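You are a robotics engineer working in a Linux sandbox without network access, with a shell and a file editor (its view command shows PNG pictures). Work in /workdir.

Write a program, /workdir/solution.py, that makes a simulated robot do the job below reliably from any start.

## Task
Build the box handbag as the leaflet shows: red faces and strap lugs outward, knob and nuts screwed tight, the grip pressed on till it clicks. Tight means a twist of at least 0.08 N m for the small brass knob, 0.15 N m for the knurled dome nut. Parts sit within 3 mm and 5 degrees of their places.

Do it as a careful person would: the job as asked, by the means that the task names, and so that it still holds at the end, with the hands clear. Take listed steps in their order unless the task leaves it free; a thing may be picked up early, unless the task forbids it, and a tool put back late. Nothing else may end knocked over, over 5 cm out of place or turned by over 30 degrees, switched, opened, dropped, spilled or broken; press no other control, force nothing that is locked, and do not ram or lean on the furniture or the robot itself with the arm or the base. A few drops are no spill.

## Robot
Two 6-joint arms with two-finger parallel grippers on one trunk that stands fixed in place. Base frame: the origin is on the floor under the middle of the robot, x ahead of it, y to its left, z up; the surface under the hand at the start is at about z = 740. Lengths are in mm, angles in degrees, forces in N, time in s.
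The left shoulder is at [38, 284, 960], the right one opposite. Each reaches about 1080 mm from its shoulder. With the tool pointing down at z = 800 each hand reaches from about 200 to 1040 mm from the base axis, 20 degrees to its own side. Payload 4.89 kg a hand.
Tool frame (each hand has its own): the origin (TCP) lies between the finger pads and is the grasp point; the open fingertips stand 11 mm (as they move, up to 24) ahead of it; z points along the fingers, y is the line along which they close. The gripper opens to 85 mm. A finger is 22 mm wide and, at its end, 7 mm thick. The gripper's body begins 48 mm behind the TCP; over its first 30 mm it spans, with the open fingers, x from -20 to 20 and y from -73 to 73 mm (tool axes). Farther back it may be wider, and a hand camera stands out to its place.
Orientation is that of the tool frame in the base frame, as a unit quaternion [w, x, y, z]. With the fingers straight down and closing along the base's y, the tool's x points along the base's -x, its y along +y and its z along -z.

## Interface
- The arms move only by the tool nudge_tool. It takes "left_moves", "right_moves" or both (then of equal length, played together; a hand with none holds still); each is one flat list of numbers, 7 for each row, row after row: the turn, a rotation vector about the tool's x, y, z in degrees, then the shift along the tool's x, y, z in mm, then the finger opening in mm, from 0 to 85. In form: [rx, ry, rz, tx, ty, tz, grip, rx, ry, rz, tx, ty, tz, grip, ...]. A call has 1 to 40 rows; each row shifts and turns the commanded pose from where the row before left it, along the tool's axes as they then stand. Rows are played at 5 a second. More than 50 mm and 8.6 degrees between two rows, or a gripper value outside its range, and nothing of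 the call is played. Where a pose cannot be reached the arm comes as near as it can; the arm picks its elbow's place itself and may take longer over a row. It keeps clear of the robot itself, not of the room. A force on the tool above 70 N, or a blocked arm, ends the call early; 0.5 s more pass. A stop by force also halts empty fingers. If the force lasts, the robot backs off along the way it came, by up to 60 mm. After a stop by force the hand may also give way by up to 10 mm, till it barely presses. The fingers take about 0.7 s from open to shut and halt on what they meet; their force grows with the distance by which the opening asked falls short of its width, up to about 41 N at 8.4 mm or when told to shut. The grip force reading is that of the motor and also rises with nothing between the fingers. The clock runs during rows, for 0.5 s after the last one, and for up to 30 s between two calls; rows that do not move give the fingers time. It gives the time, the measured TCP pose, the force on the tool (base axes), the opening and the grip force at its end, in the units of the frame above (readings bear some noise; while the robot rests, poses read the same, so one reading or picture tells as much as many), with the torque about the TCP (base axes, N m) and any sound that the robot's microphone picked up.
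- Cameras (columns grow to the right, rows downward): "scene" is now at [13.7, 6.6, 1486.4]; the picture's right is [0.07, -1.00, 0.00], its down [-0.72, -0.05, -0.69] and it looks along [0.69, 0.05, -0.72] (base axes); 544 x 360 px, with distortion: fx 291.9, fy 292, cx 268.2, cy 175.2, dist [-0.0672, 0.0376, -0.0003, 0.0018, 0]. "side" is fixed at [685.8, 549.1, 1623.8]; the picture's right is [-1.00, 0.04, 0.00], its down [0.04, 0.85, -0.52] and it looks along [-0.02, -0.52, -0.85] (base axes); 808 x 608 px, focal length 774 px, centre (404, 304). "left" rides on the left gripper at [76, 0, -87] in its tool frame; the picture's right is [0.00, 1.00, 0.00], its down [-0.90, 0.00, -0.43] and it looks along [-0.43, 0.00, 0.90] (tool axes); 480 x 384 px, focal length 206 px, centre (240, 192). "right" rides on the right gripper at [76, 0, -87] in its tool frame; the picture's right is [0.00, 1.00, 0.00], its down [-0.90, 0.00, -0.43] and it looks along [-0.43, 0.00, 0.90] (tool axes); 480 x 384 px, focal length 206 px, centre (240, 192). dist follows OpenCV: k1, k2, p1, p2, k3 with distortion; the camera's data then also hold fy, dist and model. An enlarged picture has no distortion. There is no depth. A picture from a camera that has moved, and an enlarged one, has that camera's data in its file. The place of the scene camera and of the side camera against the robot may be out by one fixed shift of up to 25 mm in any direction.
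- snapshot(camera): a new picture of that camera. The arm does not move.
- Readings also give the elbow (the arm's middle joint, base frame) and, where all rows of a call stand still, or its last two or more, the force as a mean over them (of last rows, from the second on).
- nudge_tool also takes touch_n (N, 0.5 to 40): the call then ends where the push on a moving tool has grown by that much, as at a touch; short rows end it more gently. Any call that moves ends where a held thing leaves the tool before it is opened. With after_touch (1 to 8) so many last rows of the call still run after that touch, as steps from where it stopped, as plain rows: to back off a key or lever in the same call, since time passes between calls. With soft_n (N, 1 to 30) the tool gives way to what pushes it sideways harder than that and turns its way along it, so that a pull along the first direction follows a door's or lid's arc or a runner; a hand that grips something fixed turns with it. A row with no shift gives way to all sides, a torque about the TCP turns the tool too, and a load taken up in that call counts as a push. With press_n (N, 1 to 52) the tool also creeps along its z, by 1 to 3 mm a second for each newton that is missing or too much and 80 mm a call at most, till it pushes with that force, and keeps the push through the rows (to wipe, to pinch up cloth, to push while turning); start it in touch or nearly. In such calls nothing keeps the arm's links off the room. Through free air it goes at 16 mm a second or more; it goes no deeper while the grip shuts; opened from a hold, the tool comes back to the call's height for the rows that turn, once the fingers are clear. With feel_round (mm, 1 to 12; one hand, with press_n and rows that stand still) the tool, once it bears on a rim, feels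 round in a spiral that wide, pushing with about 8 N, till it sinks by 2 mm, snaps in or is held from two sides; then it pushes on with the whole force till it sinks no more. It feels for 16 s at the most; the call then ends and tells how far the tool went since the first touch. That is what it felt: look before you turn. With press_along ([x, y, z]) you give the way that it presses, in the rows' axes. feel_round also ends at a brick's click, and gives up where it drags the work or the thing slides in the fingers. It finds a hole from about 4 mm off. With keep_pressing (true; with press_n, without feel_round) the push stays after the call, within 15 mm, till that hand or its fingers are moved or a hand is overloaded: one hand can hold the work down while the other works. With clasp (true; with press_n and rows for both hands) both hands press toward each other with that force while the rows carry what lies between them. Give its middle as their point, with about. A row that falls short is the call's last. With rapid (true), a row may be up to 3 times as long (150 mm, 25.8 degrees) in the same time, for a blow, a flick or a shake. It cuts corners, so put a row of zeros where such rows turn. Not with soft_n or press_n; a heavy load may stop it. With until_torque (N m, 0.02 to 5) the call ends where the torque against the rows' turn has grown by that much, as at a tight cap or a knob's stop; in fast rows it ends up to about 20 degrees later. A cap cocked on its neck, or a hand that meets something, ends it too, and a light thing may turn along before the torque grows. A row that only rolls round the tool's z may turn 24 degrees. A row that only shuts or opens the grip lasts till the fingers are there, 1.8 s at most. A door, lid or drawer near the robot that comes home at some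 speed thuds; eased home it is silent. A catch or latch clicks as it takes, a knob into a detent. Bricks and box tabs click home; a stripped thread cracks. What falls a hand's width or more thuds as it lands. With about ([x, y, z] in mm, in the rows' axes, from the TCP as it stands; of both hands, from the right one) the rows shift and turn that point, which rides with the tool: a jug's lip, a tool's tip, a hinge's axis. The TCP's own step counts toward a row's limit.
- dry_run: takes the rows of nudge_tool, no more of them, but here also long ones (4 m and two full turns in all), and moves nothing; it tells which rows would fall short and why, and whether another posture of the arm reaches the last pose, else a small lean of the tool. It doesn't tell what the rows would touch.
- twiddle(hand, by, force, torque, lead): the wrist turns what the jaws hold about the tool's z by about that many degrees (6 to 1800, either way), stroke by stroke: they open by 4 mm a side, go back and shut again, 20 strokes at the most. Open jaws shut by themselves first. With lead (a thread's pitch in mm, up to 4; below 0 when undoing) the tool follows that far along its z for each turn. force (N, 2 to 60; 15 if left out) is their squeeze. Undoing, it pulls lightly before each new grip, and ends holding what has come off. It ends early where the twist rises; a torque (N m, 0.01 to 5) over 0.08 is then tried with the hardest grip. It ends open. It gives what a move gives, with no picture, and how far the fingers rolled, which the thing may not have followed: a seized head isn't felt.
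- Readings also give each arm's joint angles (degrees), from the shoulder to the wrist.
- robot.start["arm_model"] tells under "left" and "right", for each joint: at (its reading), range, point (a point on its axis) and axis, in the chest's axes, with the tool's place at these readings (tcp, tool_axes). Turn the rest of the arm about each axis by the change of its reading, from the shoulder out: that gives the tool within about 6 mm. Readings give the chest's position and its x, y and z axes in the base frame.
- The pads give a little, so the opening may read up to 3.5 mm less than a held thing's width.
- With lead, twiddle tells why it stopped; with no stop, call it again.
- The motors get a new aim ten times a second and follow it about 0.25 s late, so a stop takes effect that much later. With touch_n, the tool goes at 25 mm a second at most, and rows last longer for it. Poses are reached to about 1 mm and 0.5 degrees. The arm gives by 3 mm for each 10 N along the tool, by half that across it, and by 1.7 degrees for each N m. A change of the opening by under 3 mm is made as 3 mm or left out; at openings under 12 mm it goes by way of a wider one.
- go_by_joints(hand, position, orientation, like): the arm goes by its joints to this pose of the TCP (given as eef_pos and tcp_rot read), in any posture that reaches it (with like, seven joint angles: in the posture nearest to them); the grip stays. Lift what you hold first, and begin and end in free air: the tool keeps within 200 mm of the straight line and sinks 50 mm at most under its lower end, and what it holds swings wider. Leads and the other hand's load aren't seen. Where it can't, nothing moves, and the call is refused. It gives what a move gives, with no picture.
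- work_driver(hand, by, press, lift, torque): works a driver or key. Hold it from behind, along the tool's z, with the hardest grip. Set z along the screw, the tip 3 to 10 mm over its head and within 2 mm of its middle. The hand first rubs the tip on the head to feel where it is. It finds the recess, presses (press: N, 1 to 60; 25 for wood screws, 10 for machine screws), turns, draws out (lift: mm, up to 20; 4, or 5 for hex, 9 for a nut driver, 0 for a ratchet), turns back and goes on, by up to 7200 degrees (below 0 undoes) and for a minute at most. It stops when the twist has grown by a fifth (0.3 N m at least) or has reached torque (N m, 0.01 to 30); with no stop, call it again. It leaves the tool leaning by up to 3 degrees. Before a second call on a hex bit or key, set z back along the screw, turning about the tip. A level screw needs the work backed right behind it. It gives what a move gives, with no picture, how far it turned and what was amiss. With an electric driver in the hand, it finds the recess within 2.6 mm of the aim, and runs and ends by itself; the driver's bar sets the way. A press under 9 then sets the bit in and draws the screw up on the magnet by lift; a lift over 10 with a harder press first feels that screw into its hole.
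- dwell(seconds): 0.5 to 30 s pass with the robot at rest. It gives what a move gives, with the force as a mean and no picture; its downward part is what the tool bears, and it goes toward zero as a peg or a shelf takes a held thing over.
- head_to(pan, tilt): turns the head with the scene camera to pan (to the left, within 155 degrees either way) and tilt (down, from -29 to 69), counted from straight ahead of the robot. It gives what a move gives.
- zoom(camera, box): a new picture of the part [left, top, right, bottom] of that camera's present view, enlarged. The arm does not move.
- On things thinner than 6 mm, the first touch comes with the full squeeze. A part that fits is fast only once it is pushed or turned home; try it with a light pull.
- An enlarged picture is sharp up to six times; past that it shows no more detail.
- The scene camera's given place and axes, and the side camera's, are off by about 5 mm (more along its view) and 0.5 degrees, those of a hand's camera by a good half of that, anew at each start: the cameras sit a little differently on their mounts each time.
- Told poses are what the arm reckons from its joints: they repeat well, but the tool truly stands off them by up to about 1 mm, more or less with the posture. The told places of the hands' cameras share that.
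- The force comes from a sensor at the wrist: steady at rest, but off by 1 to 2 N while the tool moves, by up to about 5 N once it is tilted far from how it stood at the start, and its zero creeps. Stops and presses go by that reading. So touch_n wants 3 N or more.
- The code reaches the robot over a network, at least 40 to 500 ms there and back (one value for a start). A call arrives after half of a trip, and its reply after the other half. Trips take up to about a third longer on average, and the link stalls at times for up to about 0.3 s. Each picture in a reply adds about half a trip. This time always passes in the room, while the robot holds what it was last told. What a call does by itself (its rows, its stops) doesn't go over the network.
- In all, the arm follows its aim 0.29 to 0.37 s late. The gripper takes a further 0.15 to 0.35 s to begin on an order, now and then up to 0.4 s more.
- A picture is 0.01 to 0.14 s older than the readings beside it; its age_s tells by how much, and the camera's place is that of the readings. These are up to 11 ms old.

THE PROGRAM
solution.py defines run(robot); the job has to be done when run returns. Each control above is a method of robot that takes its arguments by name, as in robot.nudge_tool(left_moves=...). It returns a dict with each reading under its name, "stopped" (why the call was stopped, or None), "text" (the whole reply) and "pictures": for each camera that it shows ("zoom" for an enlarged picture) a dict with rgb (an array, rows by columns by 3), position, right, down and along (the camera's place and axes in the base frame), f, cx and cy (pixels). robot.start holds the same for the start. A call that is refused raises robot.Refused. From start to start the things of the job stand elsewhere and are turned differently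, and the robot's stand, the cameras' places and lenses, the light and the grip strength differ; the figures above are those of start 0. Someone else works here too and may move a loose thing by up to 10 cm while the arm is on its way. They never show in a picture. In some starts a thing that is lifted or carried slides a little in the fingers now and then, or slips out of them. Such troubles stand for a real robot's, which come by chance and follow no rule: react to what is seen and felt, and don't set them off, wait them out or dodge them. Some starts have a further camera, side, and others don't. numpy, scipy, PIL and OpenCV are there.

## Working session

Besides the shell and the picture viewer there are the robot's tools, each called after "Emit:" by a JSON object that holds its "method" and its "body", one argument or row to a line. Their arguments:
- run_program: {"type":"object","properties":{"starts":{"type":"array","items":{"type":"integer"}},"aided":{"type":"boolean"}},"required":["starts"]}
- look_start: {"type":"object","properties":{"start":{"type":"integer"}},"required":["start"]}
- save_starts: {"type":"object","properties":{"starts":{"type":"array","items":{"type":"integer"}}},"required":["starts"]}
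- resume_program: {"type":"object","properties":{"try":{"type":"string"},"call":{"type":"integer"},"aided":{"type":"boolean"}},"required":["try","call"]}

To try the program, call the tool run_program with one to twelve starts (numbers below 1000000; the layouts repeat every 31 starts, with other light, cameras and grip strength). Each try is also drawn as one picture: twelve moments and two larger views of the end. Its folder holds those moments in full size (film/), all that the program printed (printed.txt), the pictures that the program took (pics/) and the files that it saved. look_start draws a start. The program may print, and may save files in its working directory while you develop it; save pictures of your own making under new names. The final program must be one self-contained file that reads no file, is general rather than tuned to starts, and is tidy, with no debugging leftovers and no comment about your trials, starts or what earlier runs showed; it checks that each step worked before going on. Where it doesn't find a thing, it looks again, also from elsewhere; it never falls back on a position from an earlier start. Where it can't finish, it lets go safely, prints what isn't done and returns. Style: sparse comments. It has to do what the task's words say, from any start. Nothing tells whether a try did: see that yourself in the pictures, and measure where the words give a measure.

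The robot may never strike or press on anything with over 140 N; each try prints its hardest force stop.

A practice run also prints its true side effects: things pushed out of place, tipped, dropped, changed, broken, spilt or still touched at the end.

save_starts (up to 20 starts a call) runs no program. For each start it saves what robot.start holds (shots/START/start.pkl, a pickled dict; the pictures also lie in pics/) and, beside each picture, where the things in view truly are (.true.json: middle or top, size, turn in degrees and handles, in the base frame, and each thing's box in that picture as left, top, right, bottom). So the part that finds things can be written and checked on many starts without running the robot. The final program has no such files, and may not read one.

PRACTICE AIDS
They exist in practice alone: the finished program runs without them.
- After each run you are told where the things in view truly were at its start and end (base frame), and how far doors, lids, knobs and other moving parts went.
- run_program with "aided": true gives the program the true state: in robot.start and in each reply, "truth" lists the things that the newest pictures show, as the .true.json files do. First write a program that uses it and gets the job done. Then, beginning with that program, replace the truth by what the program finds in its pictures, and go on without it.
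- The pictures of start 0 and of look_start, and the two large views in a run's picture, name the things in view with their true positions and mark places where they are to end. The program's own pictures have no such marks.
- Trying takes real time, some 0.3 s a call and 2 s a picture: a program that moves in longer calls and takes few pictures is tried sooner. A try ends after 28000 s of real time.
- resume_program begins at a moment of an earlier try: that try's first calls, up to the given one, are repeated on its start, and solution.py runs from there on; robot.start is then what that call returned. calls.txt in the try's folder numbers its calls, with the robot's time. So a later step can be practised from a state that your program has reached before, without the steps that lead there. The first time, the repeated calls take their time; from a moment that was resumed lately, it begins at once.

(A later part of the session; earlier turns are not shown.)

```bash
cd /workdir; sed -n 261,520p dev/src/70_job.py
```

```text
    def sight(self, arm, seat):
        """By how much the bag appears shifted to this arm, in its present posture."""
        pose, eye, length = self.place_of(seat), (arm.pose @ arm.mount)[:3, 3], arm.load.shape.size[0]
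        reach = 0 if length < 60 else ROD_X if seat.guide == 'tips' else length / 2
        spot = min(apply(pose, [(x, 0, seat.entry) for x in (-reach, reach)]), key=lambda p: np.linalg.norm(p - eye))
        view = arm.look(spot + box((-15, 15), (-15, 15), (-25, 0)), 12)
        view.hands.append(arm.load)
        guides = [b for b in self.bag if b.kind == seat.guide] or [Body('tips', self.base.pose), self.base]
        seen = [b.at(b.pose) for b in guides]
        fit(seen, [view], [b for b in self.bag if b not in guides], search=3, reaches=(1.2, 0.7, 0.4, 0.3), spread=(2, 2, 0, 0, 0, 0))
        return seen[0].pose @ inv(guides[0].pose)

    def aim_at(self, arm, seat):
        """Brings the load beside its seat and looks at both; returns where the seat appears to this arm."""
        part = arm.load
        aside = (-45, 0, 0) if part.shape.size[0] < 60 and seat.kind != 'grip' else (0, 45, 0)
        over = raised(self.place_of(seat), seat.entry + 22) @ inv(arm.hold)
        self.carry(arm, next((T for T in (over @ frame(aside), over @ frame((0, -45, 0)))
                              if room(arm, T, arm.opening, self.things(part), load=[part.at(T @ arm.hold)]) > 11), over))
        shift = self.sight(arm, seat)
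        marks = [b.at(shift @ b.pose) for b in [Body('tips', self.base.pose), *self.bag]]
        self.measure_hold(arm, [self.from_afar(np.vstack([part.corners, self.base.corners]), 10, marks)])
        return shift @ self.place_of(seat)

    def lower(self, arm, pose, seat):
        """Lowers the load toward a pose till something bears it; returns how high it then stands over that pose.

        A panel goes into its slots one corner first. Long parts are lowered more gently, as they turn in the fingers."""
        tool = pose @ inv(arm.hold)
        step, force = (1.1, 3.5) if arm.load.shape.size[0] > 100 else (1.8, 6)
        if seat.kind in PANELS and arm.pose[2, 3] - tool[2, 3] > seat.entry:
            tilted = [raised(pose, seat.entry + h) @ frame((82 + x, 0, 0), (0, pitch, 0)) @ frame((-82, 0, 0)) @ inv(arm.hold)
                      for x, h, pitch in ((-1.4, 3, 3), (-1.4, -4.5, 3), (0.8, -4.5, 3), (0.8, -5, 0))]
            arm.move(tilted[0], step=5)
            if not arm.move(*tilted[1:], step=step, turn=0.4, rest=0, touch_n=force):
                return seat.entry
        gentle = seat.entry - 15 * (seat.kind not in PANELS)
        for floor, step, force in ((seat.entry + 3, 5, 6), (gentle, step, force), (6, 5, 7), (-3, 2, 6)):
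            goal = raised(tool, max(floor, -3))
            if goal[2, 3] < arm.pose[2, 3] - 1 and not arm.move(goal, step=step, rest=0, touch_n=force):
                break
        return arm.pose[2, 3] - tool[2, 3]

    def set_in(self, arm, seat):
        """Lowers the load into its seat, lifting it and trying a little aside where it catches."""
        home = {'end': 3.5, 'top': 3.4, 'knob': 99, 'nut': 99, 'grip': 99}.get(seat.kind, 7)
        misses = []
        for _ in range(4):
            pose, offset = self.aim_at(arm, seat), next_offset(misses)
            arm.go(frame((*offset, seat.entry + 14)) @ pose @ inv(arm.hold), step=15)
            for _ in range(3 if seat.kind in PANELS else 8):
                left = self.lower(arm, frame((*offset, 0)) @ pose, seat)
                if left < home:
                    return
                at_entry = left > seat.entry - 4
                misses.append((offset if seat.kind in PANELS else (arm.load.pose - pose)[:2, 3], 1.3 if at_entry else 0.5, 0.93))
                offset = next_offset(misses)
                arm.move(raised(arm.pose, 5 if at_entry else 2), frame((*offset, left + 4)) @ pose @ inv(arm.hold), step=3)
            arm.go(raised(arm.pose, seat.entry + 12 - left), step=8)
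            misses = [(offset, window, 0.6) for offset, window, _ in misses]
        raise Trouble(f'the {seat.kind} did not go in')

    def screw(self, arm, seat):
        """Starts the load on its thread, then turns it till the twist says that it is tight.

        A nut is turned in short strokes, which keep the knuckles off the handle."""
        torque, pitch, stroke = (0.12, 0.8, 1080) if seat.kind == 'knob' else (0.22, 1.0, 110)
        over = arm.pose @ frame(turn=(0, 0, -55))
        arm.move(over, turn=12, press_n=3)
        arm.move(arm.aim @ frame(turn=(0, 0, 110)), turn=10, press_n=4)
        over[2, 3] = (self.place_of(seat) @ inv(arm.hold))[2, 3] + 1
        self.let_go(arm)
        for _ in range(5400 // stroke):
            arm.move(over, step=3, turn=20)
            arm.read(self.robot.twiddle(hand=arm.name, by=stroke, force=15, torque=torque, lead=pitch))
            arm.aim = arm.pose
            if 'torque asked' in arm.said:
                seat.fast = True
                break
        arm.move(over @ frame(turn=(0, 0, 55)), step=3, turn=20)

    def snap(self, arm, seat):
        """Presses the load on, ever harder, till it clicks."""
        for force in (15, 28, 40, 50):
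            arm.play([np.eye(4)] * 8, press_n=force)
            if 'click' in arm.said:
                seat.fast = True
                break
        self.let_go(arm)

    def mount(self, arm, seat, pose):
        part, seat.pose = arm.load, pose
        self.set_in(arm, seat)
        if seat.kind in SCREWED:
            self.screw(arm, seat)
        elif seat.kind == 'grip':
            self.snap(arm, seat)
        else:
            self.let_go(arm)
        part.pose = self.place_of(seat)
        arm.go(raised(arm.pose, 60), step=15)
        self.verify(arm, seat, part)

    def verify(self, arm, seat, part):
        """Looks whether a part sits, and where the bag now stands: the base has play in its jig, each part on its rods."""
        top = max(body.corners[:, 2].max() for body in self.bag + [part])
        centre = self.base.pose[:3, 3] * (1, 1, 0) + (0, 0, top + 60)
        poses = [pointing(centre, yaw) @ frame((x, 0, 0)) for x in (-40, 0, 30) for yaw in (0, 180)]
        self.travel(arm, next((T for T in poses if room(arm, T, arm.opening, self.things()) > 12), arm.pose))
        views = [arm.look(apply(self.base.pose, box((x - 30, x + 30), (-30, 30), (80, ROD_TOP))), 5) for x in (-ROD_X, ROD_X)]
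        marks = [Body(kind, self.base.pose) for kind in ('tips', 'base')]
        if fit(marks, views, self.bag[1:] + [part], search=3, reaches=(1.2, 0.7, 0.4, 0.3), spread=(2, 2, 0, 0, 0, 1)) > 0.6:
            motion = marks[0].pose @ inv(self.base.pose)
            for body in self.bag + [part]:
                body.pose = rigid(motion @ body.pose)
        views.append(arm.look(part.corners, 8))
        afar = self.from_afar(np.vstack([part.corners, self.base.corners]), 10, self.bag)
        if not self.seated(seat, part, views + [afar]):
            raise Trouble(f'the {part.kind} does not sit in its place')
        for body in [part] + [s.body for s in self.seats if s.kind == 'end' and s.body and not self.seats[5].body]:
            fit([body], views, self.things(), reaches=(1.2, 0.7, 0.4, 0.3), spread=(1, 1, 0, 0, 0, 2))

    def seated(self, seat, part, views):
        """Counts a part as built in if the views show it in its seat."""
        place = self.place_of(seat)
        trials = [part.at(raised(place, h)) for h in (0, 4, 8)]
        scores = [fit([b], views, self.things(part), reaches=(2, 1.2, 0.7, 0.5), spread=(2, 2, 2, 2, 2, 2)) for b in trials]
        best = trials[np.argmax(scores + np.array([0.08, 0, 0]))]
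        distance, turn = np.linalg.norm(best.middle - apply(place, part.shape.middle)), gap(best.pose, place)[1]
        if max(scores) > 0.4 and distance < 3 and turn < 6 and seat.fast:
            self.loose.remove(part)
            seat.body, part.pose = part, place
        return bool(seat.body)

    # ------------------------------------------------------------ what to do next

    def onward(self, arm, grasp, part, seat):
        """The step that sets a held part in, or puts it down ready for that."""
        if (pose := self.seat_for(arm, grasp, part, seat)) is not None:
            return partial(self.mount, arm, seat, pose)
        if grasp.toward[2] < -0.7 and part.kind not in PANELS:
            pose = self.place_for(arm, grasp, part, Z, lambda: self.way_in(part, seat, self.things(part)))
            return None if pose is None else partial(self.put_down, arm, pose)
        return None

    def passes(self, arm, grasp, part, seat):
        """Steps by which the other arm takes a held part over and goes on with it."""
        holding = [gripper(backed(grasp.pose, d), min(grasp.width + 12, 85)) for d in (0, 40)]
        choice = [g for g in grasps_of(part.kind) if (g.upright or g.toward[2] < -0.7 and part.kind not in PANELS)
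                  and 60 < angle(g.toward, grasp.toward) < 136]
        for taken in sorted(choice, key=lambda g: g.cost + 10 * (not g.upright) + abs(angle(g.toward, grasp.toward) - 90) / 10):
            if (clearance([gripper(backed(taken.pose, d), min(taken.width + 16, 85)) for d in (0, 40)], holding) > 9
                    and (pose := self.meeting(arm, grasp, taken, part)) is not None
                    and (step := self.onward(self.other(arm), taken, part, seat))):
                return [partial(self.hand_over, arm, taken, pose), step]
        return None

    def plan(self, part, seat, things, detours=2):
        """Steps that bring a part into its seat, or at least nearer to lying ready for that."""
        def ways(wanted, count):
            for arm, grasp, opening in itertools.islice(self.takes(part, wanted, things), count):
                yield arm, grasp, partial(self.take, arm, part, grasp, opening)

        if way := self.way_in(part, seat, things):
            arm, grasp, opening, pose = way
            return [partial(self.take, arm, part, grasp, opening), partial(self.mount, arm, seat, pose)]
        for arm, grasp, take in ways(lambda g: g.toward[2] < -0.7 and part.kind not in PANELS, 40):
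            if step := self.onward(arm, grasp, part, seat):
                return [take, step]
        for arm, grasp, take in ways(lambda g: part.shape.radius > 70, 16):
            if steps := self.passes(arm, grasp, part, seat):
                return [take, *steps]
        for depth, wanted in itertools.product(range(detours), (lambda g: abs(g.toward[2]) < 0.72, lambda g: g.toward[2] > 0.72)):
            for arm, grasp, take in ways(wanted, 6):
                pose = self.place_for(arm, grasp, part, grasp.upside(part.kind), lambda: self.plan(part, seat, self.things(part), depth))
                if pose is not None:
                    return [take, partial(self.put_down, arm, pose)]
        return None

    def clear_way(self, part, seat):
        """Steps that move a neighbour aside which keeps the hands from a part."""
        near = [b for b in self.loose if b is not part and b.kind not in PANELS and clearance([part], [b], 90) < 90]
        for body in sorted(near, key=lambda b: clearance([part], [b], 90)):
            if self.plan(part, seat, self.things(part, body)) and not self.burdens(body):
                for arm, grasp, opening in itertools.islice(self.takes(body, None, self.things(body)), 20):
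                    if (pose := self.place_for(arm, grasp, body, grasp.upside(body.kind))) is not None:
                        return [partial(self.take, arm, body, grasp, opening), partial(self.put_down, arm, pose)]
        return None

    def burdens(self, part):
        """Loose parts that lie on this one."""
        lifted = [part.at(raised(part.pose, h)) for h in (5, 10, 20)]
        return [b for b in self.loose if b is not part and clearance(lifted, [b]) < min(-1.5, clearance([part], [b]) - 0.5)]

    def advance(self, seat):
        """Does the next thing toward filling a seat."""
        parts = sorted((p for p in self.loose if p.kind == seat.kind), key=lambda p: gap(p.pose, self.place_of(seat))[0])
        if not parts:
            raise Trouble(f'the {seat.kind} was not found')
        plans = itertools.chain((self.plan(p, seat, self.things(p)) for p in parts if not self.burdens(p)),
                                (self.clear_way(p, seat) for p in parts))
        steps = next(filter(None, plans), None)
        if not steps:
            raise Trouble(f'found no way to take the {seat.kind}')
        for step in steps:
            step()

    def free_hands(self):
        """Puts down what the hands hold."""
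        for arm in filter(lambda arm: arm.load, self.arms):
            part = arm.load
            pose = self.place_for(arm, arm.grasp, part, arm.grasp.upside(part.kind))
            try:
                if pose is not None:
                    self.put_down(arm, pose)
            except Trouble as trouble:
                print(trouble)
            if arm.load:
                arm.move(raised(arm.pose, TABLE_Z - part.corners[:, 2].min()), step=4, touch_n=5)
                self.let_go(arm)
                arm.move(backed(arm.pose, 60), step=15)

    def build(self):
        self.survey(self.find_bag())
        for seat in self.seats:
            lost = False
            for _ in range(14):
                try:
                    if lost:
                        self.free_hands()
                        self.survey()
                    lost = False
                    if not seat.body:
                        self.advance(seat)
                except Rethink:
                    pass
                except Trouble as trouble:
                    print(trouble)
                    lost = True
                if seat.body:
                    break
            else:
                raise Trouble(f'gave up on the {seat.kind}')


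def run(robot):
    job = Job(robot)
    for task in (job.build, job.free_hands, job.park_both):
        try:
            task()
        except (Trouble, robot.Refused) as trouble:
            print(trouble)
    undone = [seat.kind for seat in job.seats if not seat.body]
    print('Not done: ' + ', '.join(undone) if undone else 'The handbag is built.')
```

```bash
cd /workdir; cat dev/dbg.py dev/build.py dev/brief.sh dev/show.py dev/off.py dev/det.py
```

```text
import pickle, time, traceback, builtins
np.set_printoptions(suppress=True, precision=2, linewidth=250)
LOG = open('log.txt', 'w')
class Spy:
    def __init__(self, robot):
        self.z, self.r, self.start, self.n, self.clock, self.truth = int('zoom' in robot.start.get('pictures', {})), robot, robot.start, 0, 0, []
        self.Refused = robot.Refused
        self.seen = {}; self.note(robot.start)
    def note(self, out):
        for t in out.get('truth', []): self.seen[t['name'], tuple(np.round(np.array(t['centre']) / 4))] = t
    def __getattr__(self, name):
        def call(**k):
            out = getattr(self.r, name)(**k)
            self.n += 1
            self.z += name == 'zoom'
            self.clock = out.get('clock', self.clock)
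            if 'truth' in out: self.truth = out['truth']; self.note(out)
            if name not in ('zoom', 'snapshot'):
                h = k.get('hand') or ('left' if 'left_moves' in k else 'right')
                mv = k.get(h + '_moves', [])
                opts = {a: b for a, b in k.items() if not a.endswith('_moves') and a != 'hand'}
                extra = [l for l in out['text'].split('\n') if not l.startswith(('left_', 'right_', 'clock', 'chest', 'head pan', 'left joints', 'right joints'))]
                log(' ', name[:5], h[0], len(mv) // 7, opts or '', out[h + '_eef_pos'], 'F', out[h + '_wrist_force'], 'T', out[h + '_wrist_torque'], 'w', out[h + '_width'], 'j', out[h + '_joint angles'][-1], ' '.join(extra)[:400])
            return out
        return call
SPY = None
def log(*a):
    builtins.print(f'[{SPY.n} {SPY.clock:.0f}]' if SPY else '', *a, file=LOG, flush=True)
def print(*a):
    log('SAY', *a); builtins.print(f'[{SPY.n}]', *a)
def six(T): return np.r_[T[:3, 3], turn_of(T)]
FITS, STATES = [], {}
_view = View.__init__
def _init(self, *a, **k):
    _view(self, *a, **k); self.n = SPY.z
View.__init__ = _init
def packb(b): return (b.kind, b.pose.copy(), 2 * np.abs(b.shape.solids[4].points[:, 1]).min() if b.kind == 'gripper' else 0)
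def packv(v): return dict(n=v.n, told=v.told, f=v.f, centre=v.centre, camera=v.camera, fix=v.fix.copy(), hands=[packb(h) for h in v.hands])
def record(who, bodies, views, others, before, r, k={}):
    FITS.append(dict(who=who, n=SPY.n, before=before, views=[packv(v) for v in views], others=[packb(b) for b in others if b not in bodies], k=k,
                     after=[packb(b) for b in bodies], agree=r, fixes=[v.fix.copy() for v in views]))
    ax = k.get('axes'); B, A = before[0][1], bodies[0].pose
    ax = frame(apply(B, bodies[0].shape.middle)) if ax is None else ax
    log(f'FIT{len(FITS) - 1}', who, bodies[0].kind, round(r, 2), 'moved', six(inv(ax) @ A @ inv(B) @ ax), 'mid', bodies[0].middle, 'tilt', round(angle(A[:3, 2], Z)))
def caller():
    return [f.name for f in traceback.extract_stack(limit=5)[:-2] if f.name[0] != '<'][-1]
_fit, _settle = fit, settle
def fit(bodies, views, others=(), *a, **k):
    who, before = caller(), [packb(b) for b in bodies]
    r = _fit(bodies, views, others, *a, **k)
    if who not in ('settle', 'refit'): record(who, bodies, views, others, before, r, k)
    return r
def settle(part, views, others, *a, **k):
    who, before = caller(), [packb(part)]
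    r = _settle(part, views, others, *a, **k)
    if who != 'judge': record(who, [part], views, others, before, r)
    return r
NAMES = {'walnut bag end': 'end', 'badge leather panel': 'badge', 'pocket leather panel': 'pocket', 'cream divider': 'divider', 'walnut bag rim': 'rim', 'leather bag top': 'top', 'strap lug': 'lug', 'black collar': 'collar', 'brass bag handle': 'handle', 'small brass knob': 'knob', 'black leather grip': 'grip', 'knurled dome nut': 'nut'}
def from_truth(t):
    kind = NAMES[t['name']]
    yaw = t['yaw'] + (180 if kind in ('badge', 'pocket') else 0)
    if kind in ROUND: yaw = 0
    return Body(kind, frame(t['centre'], (0, 0, yaw)) @ frame(-shape_of(kind).middle))
def save():
    pickle.dump(FITS, open('fits.pkl', 'wb')); pickle.dump(STATES, open('states.pkl', 'wb'))
def state(job):
    return dict(board=job.board.pose, base=job.base.pose, leaflet=job.leaflet.pose, loose=[(b.kind, b.pose) for b in job.loose], built=[(s.pose, s.body and s.body.pose) for s in job.seats],
                fix=[a.fix for a in job.arms], head=job.head.fix, asked=[a.asked for a in job.arms])
def truths(kind): return [(t['centre'], t['yaw'], t['tilt']) for t in SPY.truth if NAMES.get(t['name']) == kind]
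def traced(name):
    f = getattr(Job, name)
    def g(self, *a, **k):
        if name in ('take', 'put_down', 'hand_over', 'mount'): log('DO', name, a[0].name, *[x.kind if hasattr(x, 'kind') else six(x.pose if hasattr(x, 'pose') else x).round() if not np.isscalar(x) else x for x in a[1:]])
        if name in ('advance', 'survey') and self.leaflet and not any(arm.load for arm in self.arms):
            STATES[SPY.n] = state(self); log('STEP', a[0].kind if name == 'advance' else 'survey'); save()
        if name == 'take_stock': FITS.append(dict(who='stock', n=SPY.n, views=[packv(v) for v in a[0].views], others=[packb(b) for b in a[0].known], before=[packb(b) for b in self.loose])); mine = FITS[-1]; t0 = time.time()
        r = f(self, *a, **k)
        if name == 'take_stock':
            mine.update(after=[packb(b) for b in self.loose], fixes=[v.fix for v in a[0].views], agree=0)
            log(f'STOCK FIT{len(FITS) - 1}', f'{time.time() - t0:.0f}s missing', self.missing(), ' '.join(f'{b.kind}{b.middle.round().astype(int).tolist()}t{angle(b.pose[:3, 2], Z):.0f}' for b in self.loose).replace(', ', ','))
        elif name == 'measure_hold':
            log(name, round(r, 2), 'hold', six(a[0].hold @ a[0].grasp.pose))
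            if FITS: FITS.append(dict(FITS[-1], who='hold', after=[packb(a[0].load)], agree=r))
        elif name in ('seated', 'inspect'): log(name, r, 'TRUTH', truths(a[1].kind))
        elif r is not None: log(name, np.round(r, 2))
        return r
    setattr(Job, name, g)
for name in ('measure_hold', 'lower', 'take', 'put_down', 'hand_over', 'mount', 'advance', 'survey', 'take_stock', 'seated', 'inspect'): traced(name)

def restore(robot, run, call):
    S = pickle.load(open(f'/workdir/runs/{run}/states.pkl', 'rb'))[call]
    robot.start = pickle.load(open(f'/workdir/runs/{run}/start.pkl', 'rb'))
    robot.n = call
    def find_bag(job):
        job.set_board(S['board'])
        job.base, job.leaflet = [Body(k, S[k]) for k in ('base', 'leaflet')]
        job.loose = [Body(*b) for b in S['loose']]
        for s, (pose, at) in zip(job.seats, S['built']):
            s.pose, s.body = pose, None if at is None else Body(s.kind, at)
        job.head.fix = S['head']
        r = robot.dwell(seconds=0.5)
        for a, fix, asked in zip(job.arms, S['fix'], S['asked']):
            a.fix, a.asked = fix, asked
            a.read(r); a.aim = a.pose
        return 'resume'
    Job.find_bag, survey = find_bag, Job.survey
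    Job.survey = lambda self, views=(): survey(self) if views != 'resume' or RESUME[2:] else None
_run = run
def run(robot):
    global SPY
    SPY = Spy(robot)
    if RESUME: restore(SPY, *RESUME[:2])
    pickle.dump(SPY.start, open('start.pkl', 'wb'))
    try: _run(SPY)
    except Exception as e: builtins.print(SPY.n, repr(e)); log(traceback.format_exc())
    save()
RESUME = None
import sys,glob
src=''.join(open(f).read() for f in sorted(glob.glob('/workdir/dev/src/*.py')))
extra=''.join(open('/workdir/dev/'+f).read() for f in sys.argv[1:])
open('/workdir/solution.py','w').write(src.rstrip()+'\n'+('\n\n'+extra if extra else ''))
#!/bin/bash
# brief.sh RUN [width]: short log, runs of 'lower' joined
python3 - "$@" <<'P'
import sys,glob,re
f=glob.glob(f'/workdir/runs/{sys.argv[1]}/log.txt')[0]; W=int(sys.argv[2]) if len(sys.argv)>2 else 400
out=[]
for l in open(f):
    m=re.match(r'\[(\d+) (\d+)[^\]]*\] (\S+) ?(.*)',l.rstrip())
    if not m:
        if 'Error' in l or 'File' in l: out.append(l.rstrip())
        continue
    n,t,tag,rest=m.groups(); rest=re.sub(r' +',' ',rest)
    if tag=='STEP': out.append(f'[{n} {t}] {rest}:')
    elif tag=='DO': out[-1]+=' '+' '.join(rest.split()[:2]).replace(' left','L').replace(' right','R')
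    elif tag=='lower': out[-1]+=f' v{float(rest):.1f}'
    elif tag=='measure_hold': out[-1]+=' h'+rest.split()[0]+'('+','.join(f'{float(x):.1f}' for x in re.findall(r'-?\d+\.\d*',rest.split('[')[1])[:5:1]).replace('-0.0','0').replace('0.0','0')+')'
    elif tag in('inspect','seated'): out[-1]+=f' {tag[0]}:{rest.split()[0][0]}'+('' if rest.startswith('True') else rest.split('TRUTH')[1].replace('.0','').replace(' ',''))
    elif tag=='SAY': out.append(f'[{n} {t}] !! {rest}')
    elif tag=='STOCK': out.append(f'[{n} {t}] STOCK {rest}')
for o in out: print(o[:W])
P
exec(open('/workdir/dev/off.py').read())
r=sys.argv[1];ims=[]
for i in sys.argv[2:]:
    B,V,O,f=replay(r,int(i))
    B=[unb(b) for b in f['after']]
    for v,x in list(zip(V,f['fixes']))[:4]:
        v.fix=x;im=draw(v,B,1.0,O);cv2.putText(im,f'{i} {f["who"]} {f["agree"]:.2f}',(4,14),0,.5,(255,255,0));ims.append(im)
mont(ims,'/workdir/pics/m.png',3,1.0)
import sys,glob,pickle,json,os
sys.path.insert(0,'/workdir/dev')
from mont import mont
for f in sorted(glob.glob('/workdir/dev/src/*.py')):
    exec(compile(open(f).read(),f,'exec'))
def draw(view,bodies,scale=1.0,others=()):
    im=cv2.resize(view.rgb,None,fx=scale,fy=scale,interpolation=cv2.INTER_CUBIC)
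    for b in bodies:
        i=view.edges(b,list(bodies)+list(others))
        if len(i)==0: continue
        p=(view.project(apply(b.pose,b.shape.edge[i]))[0]+.5)*scale-.5
        for u in p: cv2.circle(im,(int(round(u[0])),int(round(u[1]))),1 if scale>=1.5 else 0,(0,255,0),-1)
    return im
def tool(p):
    T=frame(p['tcp'][0]);T[:3,:3]=p['tcp'][1];return T
def unpack(d,fix=np.eye(4)):
    P=d['told'];v=View(dict(rgb=d['rgb'],position=P[:3,3],right=P[:3,0],down=P[:3,1],along=P[:3,2],f=d['f'],cx=d['centre'][0]+.5,cy=d['centre'][1]+.5),d['camera'],d.get('fix',fix),[gripper(*h) for h in d['hands']])
    return v
np.set_printoptions(suppress=True,precision=2,linewidth=170)
def six(T): return np.r_[T[:3, 3], turn_of(T)]
def unb(b): return gripper(b[1],b[2]) if b[0]=='gripper' else Body(b[0],b[1].copy())
def loadv(run,d):
    P=d['told'];fs=sorted(glob.glob(f'{run}/pics/*_zoom.png'),key=lambda f:int(f.split('/')[-1].split('_')[0]))[d['n']-1:]
    rgb=cv2.imread(fs[0])[...,::-1].copy()
    v=View(dict(rgb=rgb,position=P[:3,3],right=P[:3,0],down=P[:3,1],along=P[:3,2],f=d['f'],cx=d['centre'][0]+.5,cy=d['centre'][1]+.5),d['camera'],d['fix'],[unb(h) for h in d['hands']])
    v.n=d['n'];return v
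def rundir(r): return r if '/' in r else glob.glob(f'/workdir/runs/{r}*')[0]
def fits(r): return pickle.load(open(rundir(r)+'/fits.pkl','rb'))
def replay(r,i):
    f=fits(r)[i]
    return [unb(b) for b in f['before']],[loadv(rundir(r),v) for v in f['views']],[unb(b) for b in f['others']],f
exec(open('/workdir/dev/off.py').read())
import time,resource,cProfile,pstats
class R: pass
def stock(run,k=0,prof=False):
    F=[f for f in fits(run) if f['who']=='stock'][k]
    r=R(); r.start=pickle.load(open(rundir(run)+'/start.pkl','rb'))
    job=Job(r); known=[unb(b) for b in F['others']]
    job.set_board([b for b in known if b.kind=='board'][0].pose)
    job.loose=[unb(b) for b in F['before']]
    built=[b for b in known if b.kind not in('table','board','base','leaflet')]
    for s,b in zip(job.seats,built): s.body=b
    views=[loadv(rundir(run),v) for v in F['views']]
    t=time.time()
    def go(): job.take_stock(Finder(views,known))
    if prof:
        p=cProfile.Profile();p.runcall(go);pstats.Stats(p).sort_stats('tottime').print_stats(14)
    else: go()
    for b in job.loose: b.pose=squared(b)
    ref=[unb(b) for b in F['after']]
    odd=[b for b in job.loose if min([np.linalg.norm(b.middle-c.middle) for c in ref if c.kind==b.kind]+[99])>3 or b.pose[2,2]<.95]
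    print(run,f'{time.time()-t:.0f}s',resource.getrusage(0).ru_maxrss//1024,'MB missing',job.missing(),' '.join(f'{b.kind}{b.middle.round().astype(int).tolist()}t{angle(b.pose[:3,2],Z):.0f}' for b in odd),flush=True)
if __name__=='__main__':
    for a in sys.argv[1:]:
        if a!='p': stock(*[int(x) if i else x for i,x in enumerate(a.split(':'))],prof='p' in sys.argv)
```

```bash
cd /workdir; awk '/^\[894 /,/^\[935 /' runs/021_start0/log.txt | cut -c1-330 | head -70
```

```text
[894 2075] FIT360 from_afar base 0.72 moved [-0. -0.  0.  0.  0.  0.] mid [769.14   1.58 816.5 ] tilt 0
[894 2075] FIT361 seated nut 0.75 moved [ 0.51 -1.05  0.83  0.78 -0.77 -0.41] mid [769.86 -87.48 883.33] tilt 1
[894 2075] FIT362 seated nut 0.74 moved [ 0.45 -0.96 -2.9   0.82 -0.88 -0.48] mid [769.8  -87.38 883.6 ] tilt 1
[894 2075] FIT363 seated nut 0.73 moved [ 0.12  0.05 -4.41  0.11 -0.28  0.43] mid [769.47 -86.38 886.09] tilt 0
[894 2075] seated True TRUTH [([770.0, -88.0, 882.0], -107.0, 0), ([770.0, 88.0, 882.0], -43.0, 0)]
[894 2075] FIT364 verify nut 0.66 moved [ 0.74 -1.47  0.    0.   -0.    0.43] mid [770.08 -87.89 882.5 ] tilt 0
[894 2075] STEP grip
[894 2075] DO take left grip [ -0.   0.  26.   0. 180.   0.] 34
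[895 2083]   nudge l 22  [635.5, -87.9, 886.2] F [-0.2, 0.3, 1.1] T [-0.01, -0.02, 0.0] w 34.5 j -101.2 
[897 2086]   nudge l 5  [652.7, 5.8, 840.6] F [-0.3, 0.0, 0.8] T [0.04, -0.05, 0.01] w 34.5 j -108.8 
[898 2086] FIT365 inspect grip 1.04 moved [-0.29  0.25 -0.    0.    0.   -0.2 ] mid [653.     5.73 757.  ] tilt 0
[898 2086] FIT366 inspect grip 0.69 moved [-0.07  0.34 -0.    0.    0.   -0.12] mid [653.22   5.81 757.  ] tilt 180
[898 2086] FIT367 inspect grip 0.72 moved [ 0.16  0.15  1.7  -6.33 -3.83  0.42] mid [653.46   5.62 758.7 ] tilt 97
[898 2086] FIT368 inspect grip 0.68 moved [-0.6   0.94  1.98 11.19  1.14 -1.08] mid [652.69   6.42 758.98] tilt 98
[898 2086] inspect True TRUTH [([653.0, 5.0, 757.0], -133.0, 0)]
[899 2088]   nudge l 3  [653.1, 5.5, 805.3] F [-0.1, 0.4, 0.5] T [-0.01, -0.01, 0.01] w 34.5 j -108.7 
[900 2091]   nudge l 9 {'touch_n': 5} [653.0, 5.4, 775.1] F [-0.3, 1.0, 1.2] T [-0.12, -0.04, 0.01] w 34.5 j -108.7 
[901 2093]   nudge l 3  [653.0, 5.4, 775.1] F [-0.4, 0.8, 1.5] T [-0.1, -0.04, 0.01] w 18.0 j -108.7 
[902 2093] FIT369 measure_hold grip 0.85 moved [-1.13  0.41 -0.   -0.    0.    0.1 ] mid [652.61   5.53 756.51] tilt 0
[902 2093] measure_hold 0.85 hold [-0.89  0.41 -0.17 -0.    0.    0.1 ]
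[903 2095]   nudge l 5  [652.7, 6.2, 805.0] F [-0.2, 0.4, 0.2] T [-0.02, -0.01, -0.01] w 18.0 j -108.8 
[903 2095] DO mount left grip [  0.   0. 169.   0.   0. 180.]
[904 2100]   nudge l 18  [814.4, 3.5, 977.3] F [-0.6, 0.4, 1.1] T [-0.03, -0.07, 0.02] w 18.0 j -70.2 
[905 2100] FIT371 sight handle 0.85 moved [ 1.32 -2.22  0.    0.   -0.    0.  ] mid [770.54   0.05 899.1 ] tilt 0
[906 2100] FIT372 from_afar tips 0.73 moved [-0. -0.  0.  0.  0.  0.] mid [770.46  -0.64 880.5 ] tilt 0
[907 2100] FIT373 measure_hold grip 0.82 moved [-0.6   0.   -0.   -0.    0.   -0.07] mid [814.3    2.66 958.99] tilt 0
[907 2100] measure_hold 0.82 hold [-1.49  0.42 -0.17 -0.    0.    0.03]
[908 2105]   nudge l 5  [771.0, 1.8, 969.0] F [-0.2, 0.5, 0.8] T [-0.02, -0.01, -0.01] w 18.0 j -69.0 
[909 2106]   nudge l 3 {'touch_n': 6} [770.4, 1.7, 958.0] F [-0.3, 0.6, 0.5] T [-0.05, -0.05, 0.01] w 18.0 j -68.5 
[910 2110]   nudge l 10 {'touch_n': 6} [770.6, 1.7, 946.1] F [-0.4, 0.8, 2.0] T [-0.08, -0.03, 0.01] w 18.0 j -68.5 stopped in row 10 (left hand): the force on the tool changed by as much as was asked; the commanded pose now lies on the row's line, as far along as the tool got
[910 2110] lower 2.0
[911 2112]   nudge l 8 {'press_n': 15} [770.5, 0.2, 945.9] F [-1.4, -1.9, 14.6] T [-0.09, -0.02, -0.01] w 18.0 j -68.5 
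[912 2115]   nudge l 8 {'press_n': 28} [770.6, -0.3, 945.0] F [-2.0, -3.0, 27.1] T [0.04, 0.08, -0.01] w 18.0 j -68.5 heard: snap
[913 2117]   nudge l 8 {'press_n': 40} [770.9, 0.3, 937.7] F [-3.6, -1.8, 34.2] T [-0.03, 0.08, 0.0] w 18.0 j -68.5 
[914 2122]   nudge l 8 {'press_n': 50} [770.8, 0.7, 899.9] F [0.5, -1.5, 19.2] T [0.21, -0.07, 0.0] w 15.5 j -68.4 
[915 2124]   nudge l 3  [770.7, 0.7, 899.9] F [-0.3, 0.7, 0.9] T [-0.07, -0.02, -0.01] w 26.5 j -68.4 
[916 2126]   nudge l 7  [770.4, 2.0, 949.7] F [-0.4, 0.6, 0.3] T [-0.05, -0.05, -0.02] w 26.5 j -68.4 
[917 2128]   nudge l 3  [770.2, 0.8, 960.2] F [-0.5, 0.3, 0.5] T [-0.01, -0.07, 0.0] w 26.5 j -68.4 
[918 2132]   nudge l 16  [809.1, 0.5, 993.7] F [-0.5, 0.6, 0.3] T [-0.05, -0.05, 0.0] w 26.5 j 19.9 
[920 2132] FIT375 verify tips 0.0 moved [0. 0. 0. 0. 0. 0.] mid [769.14   1.58 880.5 ] tilt 0
[922 2132] FIT376 from_afar base 0.71 moved [-0. -0.  0.  0.  0. -0.] mid [769.14   1.58 816.5 ] tilt 0
[922 2132] FIT377 seated grip 0.88 moved [ 2.2  -2.02 -0.41  0.08 -0.25  0.26] mid [771.41   0.25 925.59] tilt 0
[922 2132] FIT378 seated grip 0.88 moved [ 1.97 -2.1  -3.62 -0.43  0.04  0.1 ] mid [771.18   0.17 926.38] tilt 0
[922 2132] FIT379 seated grip 0.65 moved [ 0.55 -1.58 -1.53  0.16 -2.46  0.38] mid [769.77   0.69 932.47] tilt 2
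[922 2132] seated False TRUTH [([771.0, 0.0, 927.0], -90.0, 0)]
[922 2132] SAY the grip does not sit in its place
[922 2132] STEP survey
[923 2138]   nudge l 9  [639.6, 191.5, 1050.6] F [-0.4, 0.7, 0.9] T [-0.07, -0.03, -0.01] w 85.2 j 8.9 
[928 2143]   nudge l 12  [758.6, 282.0, 1048.7] F [-0.3, 0.4, 0.9] T [-0.04, -0.04, -0.01] w 85.2 j -74.5 
[933 2150]   nudge l 20  [669.3, 331.7, 1049.0] F [-0.3, 0.7, 1.0] T [-0.06, -0.03, -0.01] w 85.2 j 55.8 
[938 2155]   nudge l 11  [379.7, 468.8, 1100.0] F [-0.1, 0.9, 0.6] T [-0.09, 0.0, -0.01] w 85.2 j -32.8 
[939 2158]   nudge r 12  [638.7, -188.0, 1049.1] F [1.1, 0.5, 0.4] T [-0.06, 0.15, 0.01] w 85.2 j 9.4 
[944 2163]   nudge r 13  [759.5, -278.4, 1049.7] F [0.7, 0.4, 0.0] T [-0.06, 0.12, 0.01] w 85.2 j -74.2 
[949 2170]   nudge r 20  [669.2, -328.4, 1049.3] F [0.9, 0.5, 0.2] T [-0.06, 0.14, 0.0] w 85.2 j 55.7 
[954 2175]   nudge r 11  [379.3, -468.8, 1100.1] F [1.3, 0.5, -0.1] T [-0.06, 0.18, 0.0] w 85.2 j -32.9 
[960 2175] STOCK FIT380 0s missing [] grip[769,2,926]t0
[960 2175] STEP grip
[960 2175] DO take left grip [ -0.   0.  26.   0. 180.   0.] 34
[961 2184]   nudge l 19  [719.4, -78.1, 1053.3] F [-0.5, 0.9, 0.9] T [-0.1, -0.05, 0.0] w 34.0 j -62.1 
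[963 2187]   nudge l 5  [769.3, 2.2, 1009.2] F [-0.4, 0.7, 1.0] T [-0.07, -0.05, 0.0] w 34.0 j -68.7 
[964 2187] FIT381 inspect grip 0.98 moved [ 1.99 -2.54 -0.12  0.    0.    0.26] mid [771.2   -0.27 925.88] tilt 0
[964 2187] FIT382 inspect grip 0.68 moved [ 2.02 -2.39 -0.71 -0.08 -1.29  0.26] mid [771.23  -0.13 925.29] tilt 179
[964 2187] FIT383 inspect grip 0.54 moved [ 1.78 -0.76  8.74  0.    0.   -0.7 ] mid [771.     1.51 934.74] tilt 90
[964 2187] FIT384 inspect grip 0.61 moved [ 2.3  -2.39 -1.04  0.    0.   -1.38] mid [771.51  -0.12 924.96] tilt 90
[964 2187] inspect True TRUTH [([771.0, 0.0, 927.0], -90.0, 0)]
[965 2189]   nudge l 3  [771.1, -0.4, 974.2] F [-0.3, 1.0, 0.8] T [-0.11, -0.03, 0.0] w 34.0 j -68.0 
[966 2192]   nudge l 9 {'touch_n': 5} [771.3, -0.2, 943.9] F [-0.4, 1.0, 0.8] T [-0.11, -0.03, 0.0] w 34.0 j -68.1 
[967 2194]   nudge l 3  [771.1, -0.2, 944.0] F [-1.2, 0.7, 0.7] T [-0.07, -0.05, 0.02] w 18.0 j -68.6 
[968 2194] FIT385 measure_hold grip 0.87 moved [-1.73  0.4  -0.   -0.    0.   -0.14] mid [770.97  -1.28 925.53] tilt 0
[968 2194] measure_hold 0.87 hold [-1.8   0.38 -0.15  0.    0.08 -0.14]
```

```bash
cd /workdir; dev/brief.sh 021_start3 260 | head -40; grep -n "twidd" runs/021_start3/log.txt | cut -c1-420 | sed -n '1,5p;20,24p'
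```

```text
[81 116] STOCK FIT9 837s missing ['collar'] badge[698,300,787]t1 divider[746,300,783]t0 pocket[797,300,787]t2 handle[558,-272,779]t0 rim[830,-211,757]t4 top[701,-199,758]t0 end[621,382,790]t0 end[513,126,790]t0 grip[582,57,757]t0 lug[600,131,759]t0 lug[600,-31
[107 163] STOCK FIT10 11s missing [] badge[697,299,787]t0 divider[746,300,783]t0 pocket[797,300,787]t2 handle[558,-272,779]t0 rim[829,-211,757]t3 top[701,-199,758]t0 end[621,383,790]t0 end[513,126,790]t0 grip[581,57,757]t0 lug[600,131,759]t0 lug[600,-31,759]t0
[107 163] end: takeL i:T h0.84(-0.3,0.1,-0.3,-0.2,0) mountL h0.78(-0.3,0.1,-0.3,-0.2,0) v-0.2 s:T
[133 241] end: takeL i:T h0.86(-0.1,0.2,0.5,0.1,-0.2) mountL h0.76(-0.1,0.2,0.5,0,-0.2) v-0.1 s:T
[158 303] divider: takeL i:T h0.79(0.6,0.1,0,0,0.1) mountL h0.77(0.4,0.9,0,0,0.1) v0.1 s:T
[184 359] badge: takeL i:T h0.79(-0.5,-0.2,-0.2,0,0) mountL h0.57(-0.5,0.1,0.9,1.6,0) v-1.2 s:T
[210 414] pocket: takeL i:T h0.72(-0.1,0.4,0,0,-0.2) mountL h0.81(-0.3,-0.1,0,0,-0.2) v0.1 s:T
[236 468] rim: takeR i:T h0.83(0.2,0,0.1,0,-0.1) mountR h0.79(0.7,-0.7,0.1,-0.7,-0.1) v23.5 v0.5 s:T
[265 537] top: takeR i:T h0.85(0.2,-0.1,-0.1,0,0) mountR h0.82(0.6,-0.1,-1.5,-0.2,-0.7) v0.5 s:T
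[288 590] knob: takeL i:T h0.68(0.8,0.1,0.4,0,0.1) put_downL
[303 634] knob: takeL i:T h0.73(-0.3,0.1,-0.2,0,0.1) mountL h0.74(-0.3,0.1,-0.2,0,0.1) v3.8 s:T
[335 840] lug: takeL i:T h0.83(0.1,0.1,-0.4,0,0) mountL h0.79(1.0,0.3,-2.2,0.2,0.8) v17.2 v17.0 v17.0 v17.1 v17.0 v16.6 v1.7 s:T
[372 917] lug: takeR i:T h0.78(-0.4,0.1,0.2,0,0) mountR h0.64(-0.4,0.2,0.2,0,0) v-0.4 s:T
[398 973] collar: takeL i:T h0.46(0.5,0,-0.5,0,0) mountL h0.77(3.6,0.1,-3.7,0,-3.3) v23.6 v24.3 v23.5 v25.2 v24.7 v3.5 s:T
[439 1058] collar: takeL i:T h0.52(-0.2,-0.1,0.7,0,0) put_downL
[453 1101] collar: takeR i:T h0.71(0.8,0,-0.5,0,-0.2) put_downR
[469 1142] collar: takeR i:F[([721,139,864],-37,0),([559,-100,754],178,180)]
[473 1148] collar: takeR i:T h0.54(0.3,-0.2,0.3,0,0) mountR h0.68(1.7,-0.1,-2.0,0,-0.8) v22.9 v22.9 v2.1 s:T
[503 1204] handle: takeR i:T h0.77(0.5,0.1,0.2,0,-0.1) mountR h0.74(1.5,0,-1.6,-0.1,-0.5) v4.2 s:T
[526 1252] nut: takeL i:T h0.57(0.7,-0.2,0.1,0,-0.1) put_downL
[542 1308] nut: takeR i:T h0.78(-0.3,-0.1,0,0,0.1) mountR h0.76(-0.3,-0.1,0,0,0.1) v7.5 s:T
[610 1605] nut: takeL i:T h0.78(0.2,0.1,0.4,0,0.1) mountL h0.79(-1.7,0.1,2.0,0,2.5) v5.5 s:T
[675 1896] grip: takeR i:T h0.88(-1.0,0.1,-0.1,0,-0.1) mountR h0.8(0.3,0.1,-1.8,0.1,0.6) v3.9 s:F[([721,50,927],89,0)]
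[704 1962] !! the grip does not sit in its place
[704 1962] survey:
[744 2021] STOCK FIT318 0s missing [] grip[721,50,926]t0
[744 2021] grip: takeL i:T h0.88(-0.5,0.1,0.2,0,-0.2) mountL h0.84(-0.6,0.1,0.2,0,-0.2) v7.0 s:F[([536,51,789],-90,88)]
[772 2086] !! the grip does not sit in its place
[772 2086] survey:
[810 2138] STOCK FIT334 0s missing [] grip[721,50,926]t0
[810 2138] grip: takeL i:F[([536,51,789],-90,88)]
[814 2153] grip: takeL i:F[([536,51,789],-90,88)]
[818 2160] grip: takeL
[822 2173] !! the grip is not where it was
[822 2173] survey:
[860 2225] STOCK FIT347 3s missing [] grip[537,51,777]t90
[860 2225] grip: takeL
[864 2244] !! the grip is not where it was
[864 2244] survey:
[903 2299] STOCK FIT352 4s missing [] grip[537,47,777]t90
365:[324 746]   twidd l 0 {'by': 1080, 'force': 15, 'torque': 0.12, 'lead': 0.8} [719.7, 49.2, 884.2] F [0.4, -0.1, -0.6] T [0.02, 0.09, 0.01] w 26.1 j -78.8 fingers rolled: 858.0 strokes: 7
367:[326 814]   twidd l 0 {'by': 1080, 'force': 15, 'torque': 0.12, 'lead': 0.8} [719.2, 50.2, 887.2] F [0.6, -0.1, -0.9] T [0.04, 0.1, 0.0] w 27.6 j -120.1 fingers rolled: 1080.0 strokes: 7
369:[328 833]   twidd l 0 {'by': 1080, 'force': 15, 'torque': 0.12, 'lead': 0.8} [720.0, 50.0, 888.7] F [0.5, 0.0, -1.0] T [0.02, 0.08, 0.01] w 26.7 j -21.5 fingers rolled: 62.0 strokes: 3 stopped: the twist at the wrist rose to the torque asked for
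729:[565 1370]   twidd r 0 {'by': 110, 'force': 15, 'torque': 0.22, 'lead': 1.0} [719.3, 137.5, 898.5] F [1.1, -0.9, -0.6] T [0.13, 0.16, 0.01] w 31.2 j -3.3 fingers rolled: 110.0 strokes: 2
731:[567 1382]   twidd r 0 {'by': 110, 'force': 15, 'torque': 0.22, 'lead': 1.0} [719.1, 137.7, 900.0] F [0.5, -0.2, -0.2] T [0.02, 0.07, 0.01] w 31.2 j -2.9 fingers rolled: 110.0 strokes: 2
761:[597 1557]   twidd r 0 {'by': 110, 'force': 15, 'torque': 0.22, 'lead': 1.0} [718.5, 136.9, 899.6] F [0.8, -1.2, -1.4] T [0.14, 0.11, 0.01] w 31.2 j -2.9 fingers rolled: 110.0 strokes: 2
763:[599 1569]   twidd r 0 {'by': 110, 'force': 15, 'torque': 0.22, 'lead': 1.0} [719.3, 137.0, 900.0] F [0.8, -0.2, -0.9] T [0.03, 0.13, 0.02] w 31.2 j -3.1 fingers rolled: 110.0 strokes: 2
765:[601 1580]   twidd r 0 {'by': 110, 'force': 15, 'torque': 0.22, 'lead': 1.0} [719.4, 136.9, 899.6] F [0.4, -0.6, -1.1] T [0.08, 0.08, 0.03] w 31.2 j -3.3 fingers rolled: 110.0 strokes: 2
767:[603 1596]   twidd r 0 {'by': 110, 'force': 15, 'torque': 0.22, 'lead': 1.0} [720.3, 137.2, 900.4] F [0.4, 0.0, -0.4] T [-0.04, 0.06, 0.02] w 31.2 j -101.3 fingers rolled: 7.0 strokes: 2 stopped: the twist at the wrist rose to the torque asked for
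810:[632 1673]   twidd l 0 {'by': 110, 'force': 15, 'torque': 0.22, 'lead': 1.0} [719.7, -36.7, 899.4] F [0.0, -0.7, -0.5] T [0.11, 0.04, 0.01] w 31.5 j -121.1 fingers rolled: 110.0 strokes: 2
```

```bash
cd /workdir; grep -h "twidd" runs/021_start*/log.txt | sed 's/.* j [-0-9.]* //' | sed 's/[0-9.]\+/N/g' | sort | uniq -c; grep -h "press_n" runs/021_start*/log.txt | cut -c1-200; grep -h -B1 "press_n': 3}" runs/021_start*/log.txt | grep lower
```

```text
     78 fingers rolled: N strokes: N
      1 fingers rolled: N strokes: N stopped: the grip shut on nothing
      6 fingers rolled: N strokes: N stopped: the twist at the wrist rose to the torque asked for
[392 735]   nudge r 7 {'press_n': 3} [769.1, 1.1, 890.8] F [0.9, 0.4, 2.3] T [-0.06, 0.06, -0.1] w 18.0 j -48.8 
[393 738]   nudge r 13 {'press_n': 4} [768.8, 1.6, 890.5] F [0.5, 0.1, 4.7] T [-0.02, 0.09, 0.02] w 18.0 j 61.1 
[753 1495]   nudge l 7 {'press_n': 3} [769.2, 88.1, 904.3] F [-0.2, -0.4, 1.4] T [-0.11, 0.16, -0.14] w 21.2 j -19.1 
[754 1499]   nudge l 13 {'press_n': 4} [770.1, 87.9, 903.2] F [0.0, 1.1, 3.7] T [-0.18, -0.23, 0.02] w 21.2 j -128.3 
[847 1840]   nudge l 7 {'press_n': 3} [769.1, -86.1, 904.4] F [-0.7, 0.9, 2.7] T [-0.13, 0.06, -0.2] w 20.8 j -8.6 
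[848 1844]   nudge l 13 {'press_n': 4} [770.2, -86.0, 904.1] F [1.6, 0.0, 4.6] T [-0.04, -0.05, 0.0] w 20.8 j -118.5 
[911 2112]   nudge l 8 {'press_n': 15} [770.5, 0.2, 945.9] F [-1.4, -1.9, 14.6] T [-0.09, -0.02, -0.01] w 18.0 j -68.5 
[912 2115]   nudge l 8 {'press_n': 28} [770.6, -0.3, 945.0] F [-2.0, -3.0, 27.1] T [0.04, 0.08, -0.01] w 18.0 j -68.5 heard: snap
[913 2117]   nudge l 8 {'press_n': 40} [770.9, 0.3, 937.7] F [-3.6, -1.8, 34.2] T [-0.03, 0.08, 0.0] w 18.0 j -68.5 
[914 2122]   nudge l 8 {'press_n': 50} [770.8, 0.7, 899.9] F [0.5, -1.5, 19.2] T [0.21, -0.07, 0.0] w 15.5 j -68.4 
[977 2209]   nudge l 8 {'press_n': 15} [770.4, 2.0, 950.3] F [-1.0, -5.1, 6.1] T [0.25, 0.08, 0.07] w 18.0 j -69.1 
[978 2211]   nudge l 8 {'press_n': 28} [771.0, -2.2, 946.9] F [-2.0, -13.1, 19.3] T [-0.03, 0.16, 0.12] w 18.0 j -69.0 
[979 2214]   nudge l 8 {'press_n': 40} [770.7, -1.3, 946.6] F [-2.3, -11.4, 32.1] T [-0.17, 0.15, 0.08] w 18.0 j -69.2 
[980 2217]   nudge l 8 {'press_n': 50} [771.5, 0.5, 938.5] F [-4.6, -4.8, 35.8] T [-0.19, 0.17, 0.06] w 18.0 j -69.2 
[1043 2304]   nudge l 8 {'press_n': 15} [771.1, 2.0, 952.0] F [-0.3, -2.4, 7.0] T [0.01, 0.14, 0.02] w 18.0 j -68.6 
[1044 2307]   nudge l 8 {'press_n': 28} [771.9, 2.1, 951.8] F [1.5, -1.5, 18.6] T [0.17, 0.2, -0.02] w 18.0 j -68.8 
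[1045 2309]   nudge l 8 {'press_n': 40} [773.6, 2.0, 951.1] F [5.7, -0.7, 30.4] T [0.02, 0.22, -0.06] w 18.5 j -68.9 
[1046 2312]   nudge l 8 {'press_n': 50} [774.9, 1.9, 942.8] F [6.8, -0.2, 38.4] T [-0.01, 0.31, -0.06] w 18.5 j -68.9 
[320 672]   nudge l 7 {'press_n': 3} [720.2, 50.4, 890.1] F [-0.2, 0.7, 2.2] T [0.03, 0.05, -0.01] w 17.7 j 60.2 
[321 676]   nudge l 13 {'press_n': 4} [719.9, 49.9, 889.8] F [0.0, -1.4, 4.0] T [0.01, 0.12, 0.03] w 17.7 j -49.6 
[561 1352]   nudge r 7 {'press_n': 3} [721.2, 136.3, 905.6] F [1.5, 0.6, 1.6] T [0.12, -0.02, 0.02] w 20.4 j -113.5 
[562 1356]   nudge r 13 {'press_n': 4} [719.8, 136.5, 905.2] F [-1.2, 1.1, 4.3] T [-0.09, 0.2, 0.05] w 20.1 j -3.5 
[628 1654]   nudge l 7 {'press_n': 3} [718.6, -36.3, 905.6] F [-1.4, -1.6, 3.4] T [0.15, -0.05, -0.19] w 21.3 j -11.1 
[629 1658]   nudge l 13 {'press_n': 4} [719.1, -36.2, 905.2] F [0.7, -1.8, 4.5] T [0.15, 0.15, 0.06] w 20.7 j -120.9 
[693 1941]   nudge r 8 {'press_n': 15} [720.9, 49.2, 945.9] F [-1.2, -2.1, 14.1] T [-0.02, 0.17, 0.04] w 18.0 j -63.6 
[694 1944]   nudge r 8 {'press_n': 28} [720.6, 48.8, 944.4] F [-2.0, -6.0, 27.1] T [0.0, 0.21, 0.03] w 18.0 j -63.6 heard: snap
[695 1947]   nudge r 8 {'press_n': 40} [721.1, 50.1, 931.0] F [-4.4, -1.0, 30.7] T [0.07, 0.07, 0.03] w 17.7 j -63.5 
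[696 1950]   nudge r 8 {'press_n': 50} [721.5, 50.1, 898.1] F [-4.0, -5.4, 43.2] T [-0.07, 0.17, 0.0] w 15.6 j -63.4 
[761 2066]   nudge l 8 {'press_n': 15} [723.0, 51.3, 951.2] F [-2.8, 3.4, 8.1] T [0.05, 0.22, -0.01] w 18.0 j -71.7 
[762 2068]   nudge l 8 {'press_n': 28} [722.8, 51.0, 951.1] F [-4.9, 3.8, 19.7] T [0.13, 0.25, 0.03] w 18.0 j -71.6 
[763 2071]   nudge l 8 {'press_n': 40} [722.8, 50.8, 950.9] F [-7.0, 2.5, 32.7] T [0.21, 0.26, 0.05] w 18.0 j -71.6 
[764 2074]   nudge l 8 {'press_n': 50} [722.5, 49.8, 936.7] F [-7.5, 0.6, 32.7] T [0.09, 0.1, 0.04] w 17.7 j -71.6 
[590 1116]   nudge l 7 {'press_n': 3} [718.4, 50.0, 891.4] F [-0.1, -0.7, 2.8] T [-0.18, -0.17, -0.05] w 17.2 j 59.4 
[591 1120]   nudge l 13 {'press_n': 4} [718.4, 50.9, 890.7] F [-0.3, 0.5, 4.9] T [0.1, -0.2, 0.03] w 17.2 j -50.4 
[391 732] lower 3.5
[752 1492] lower 7.71
[846 1838] lower 5.6
[319 669] lower 3.8
[560 1349] lower 7.51
[627 1652] lower 5.53
[589 1114] lower 2.32
```

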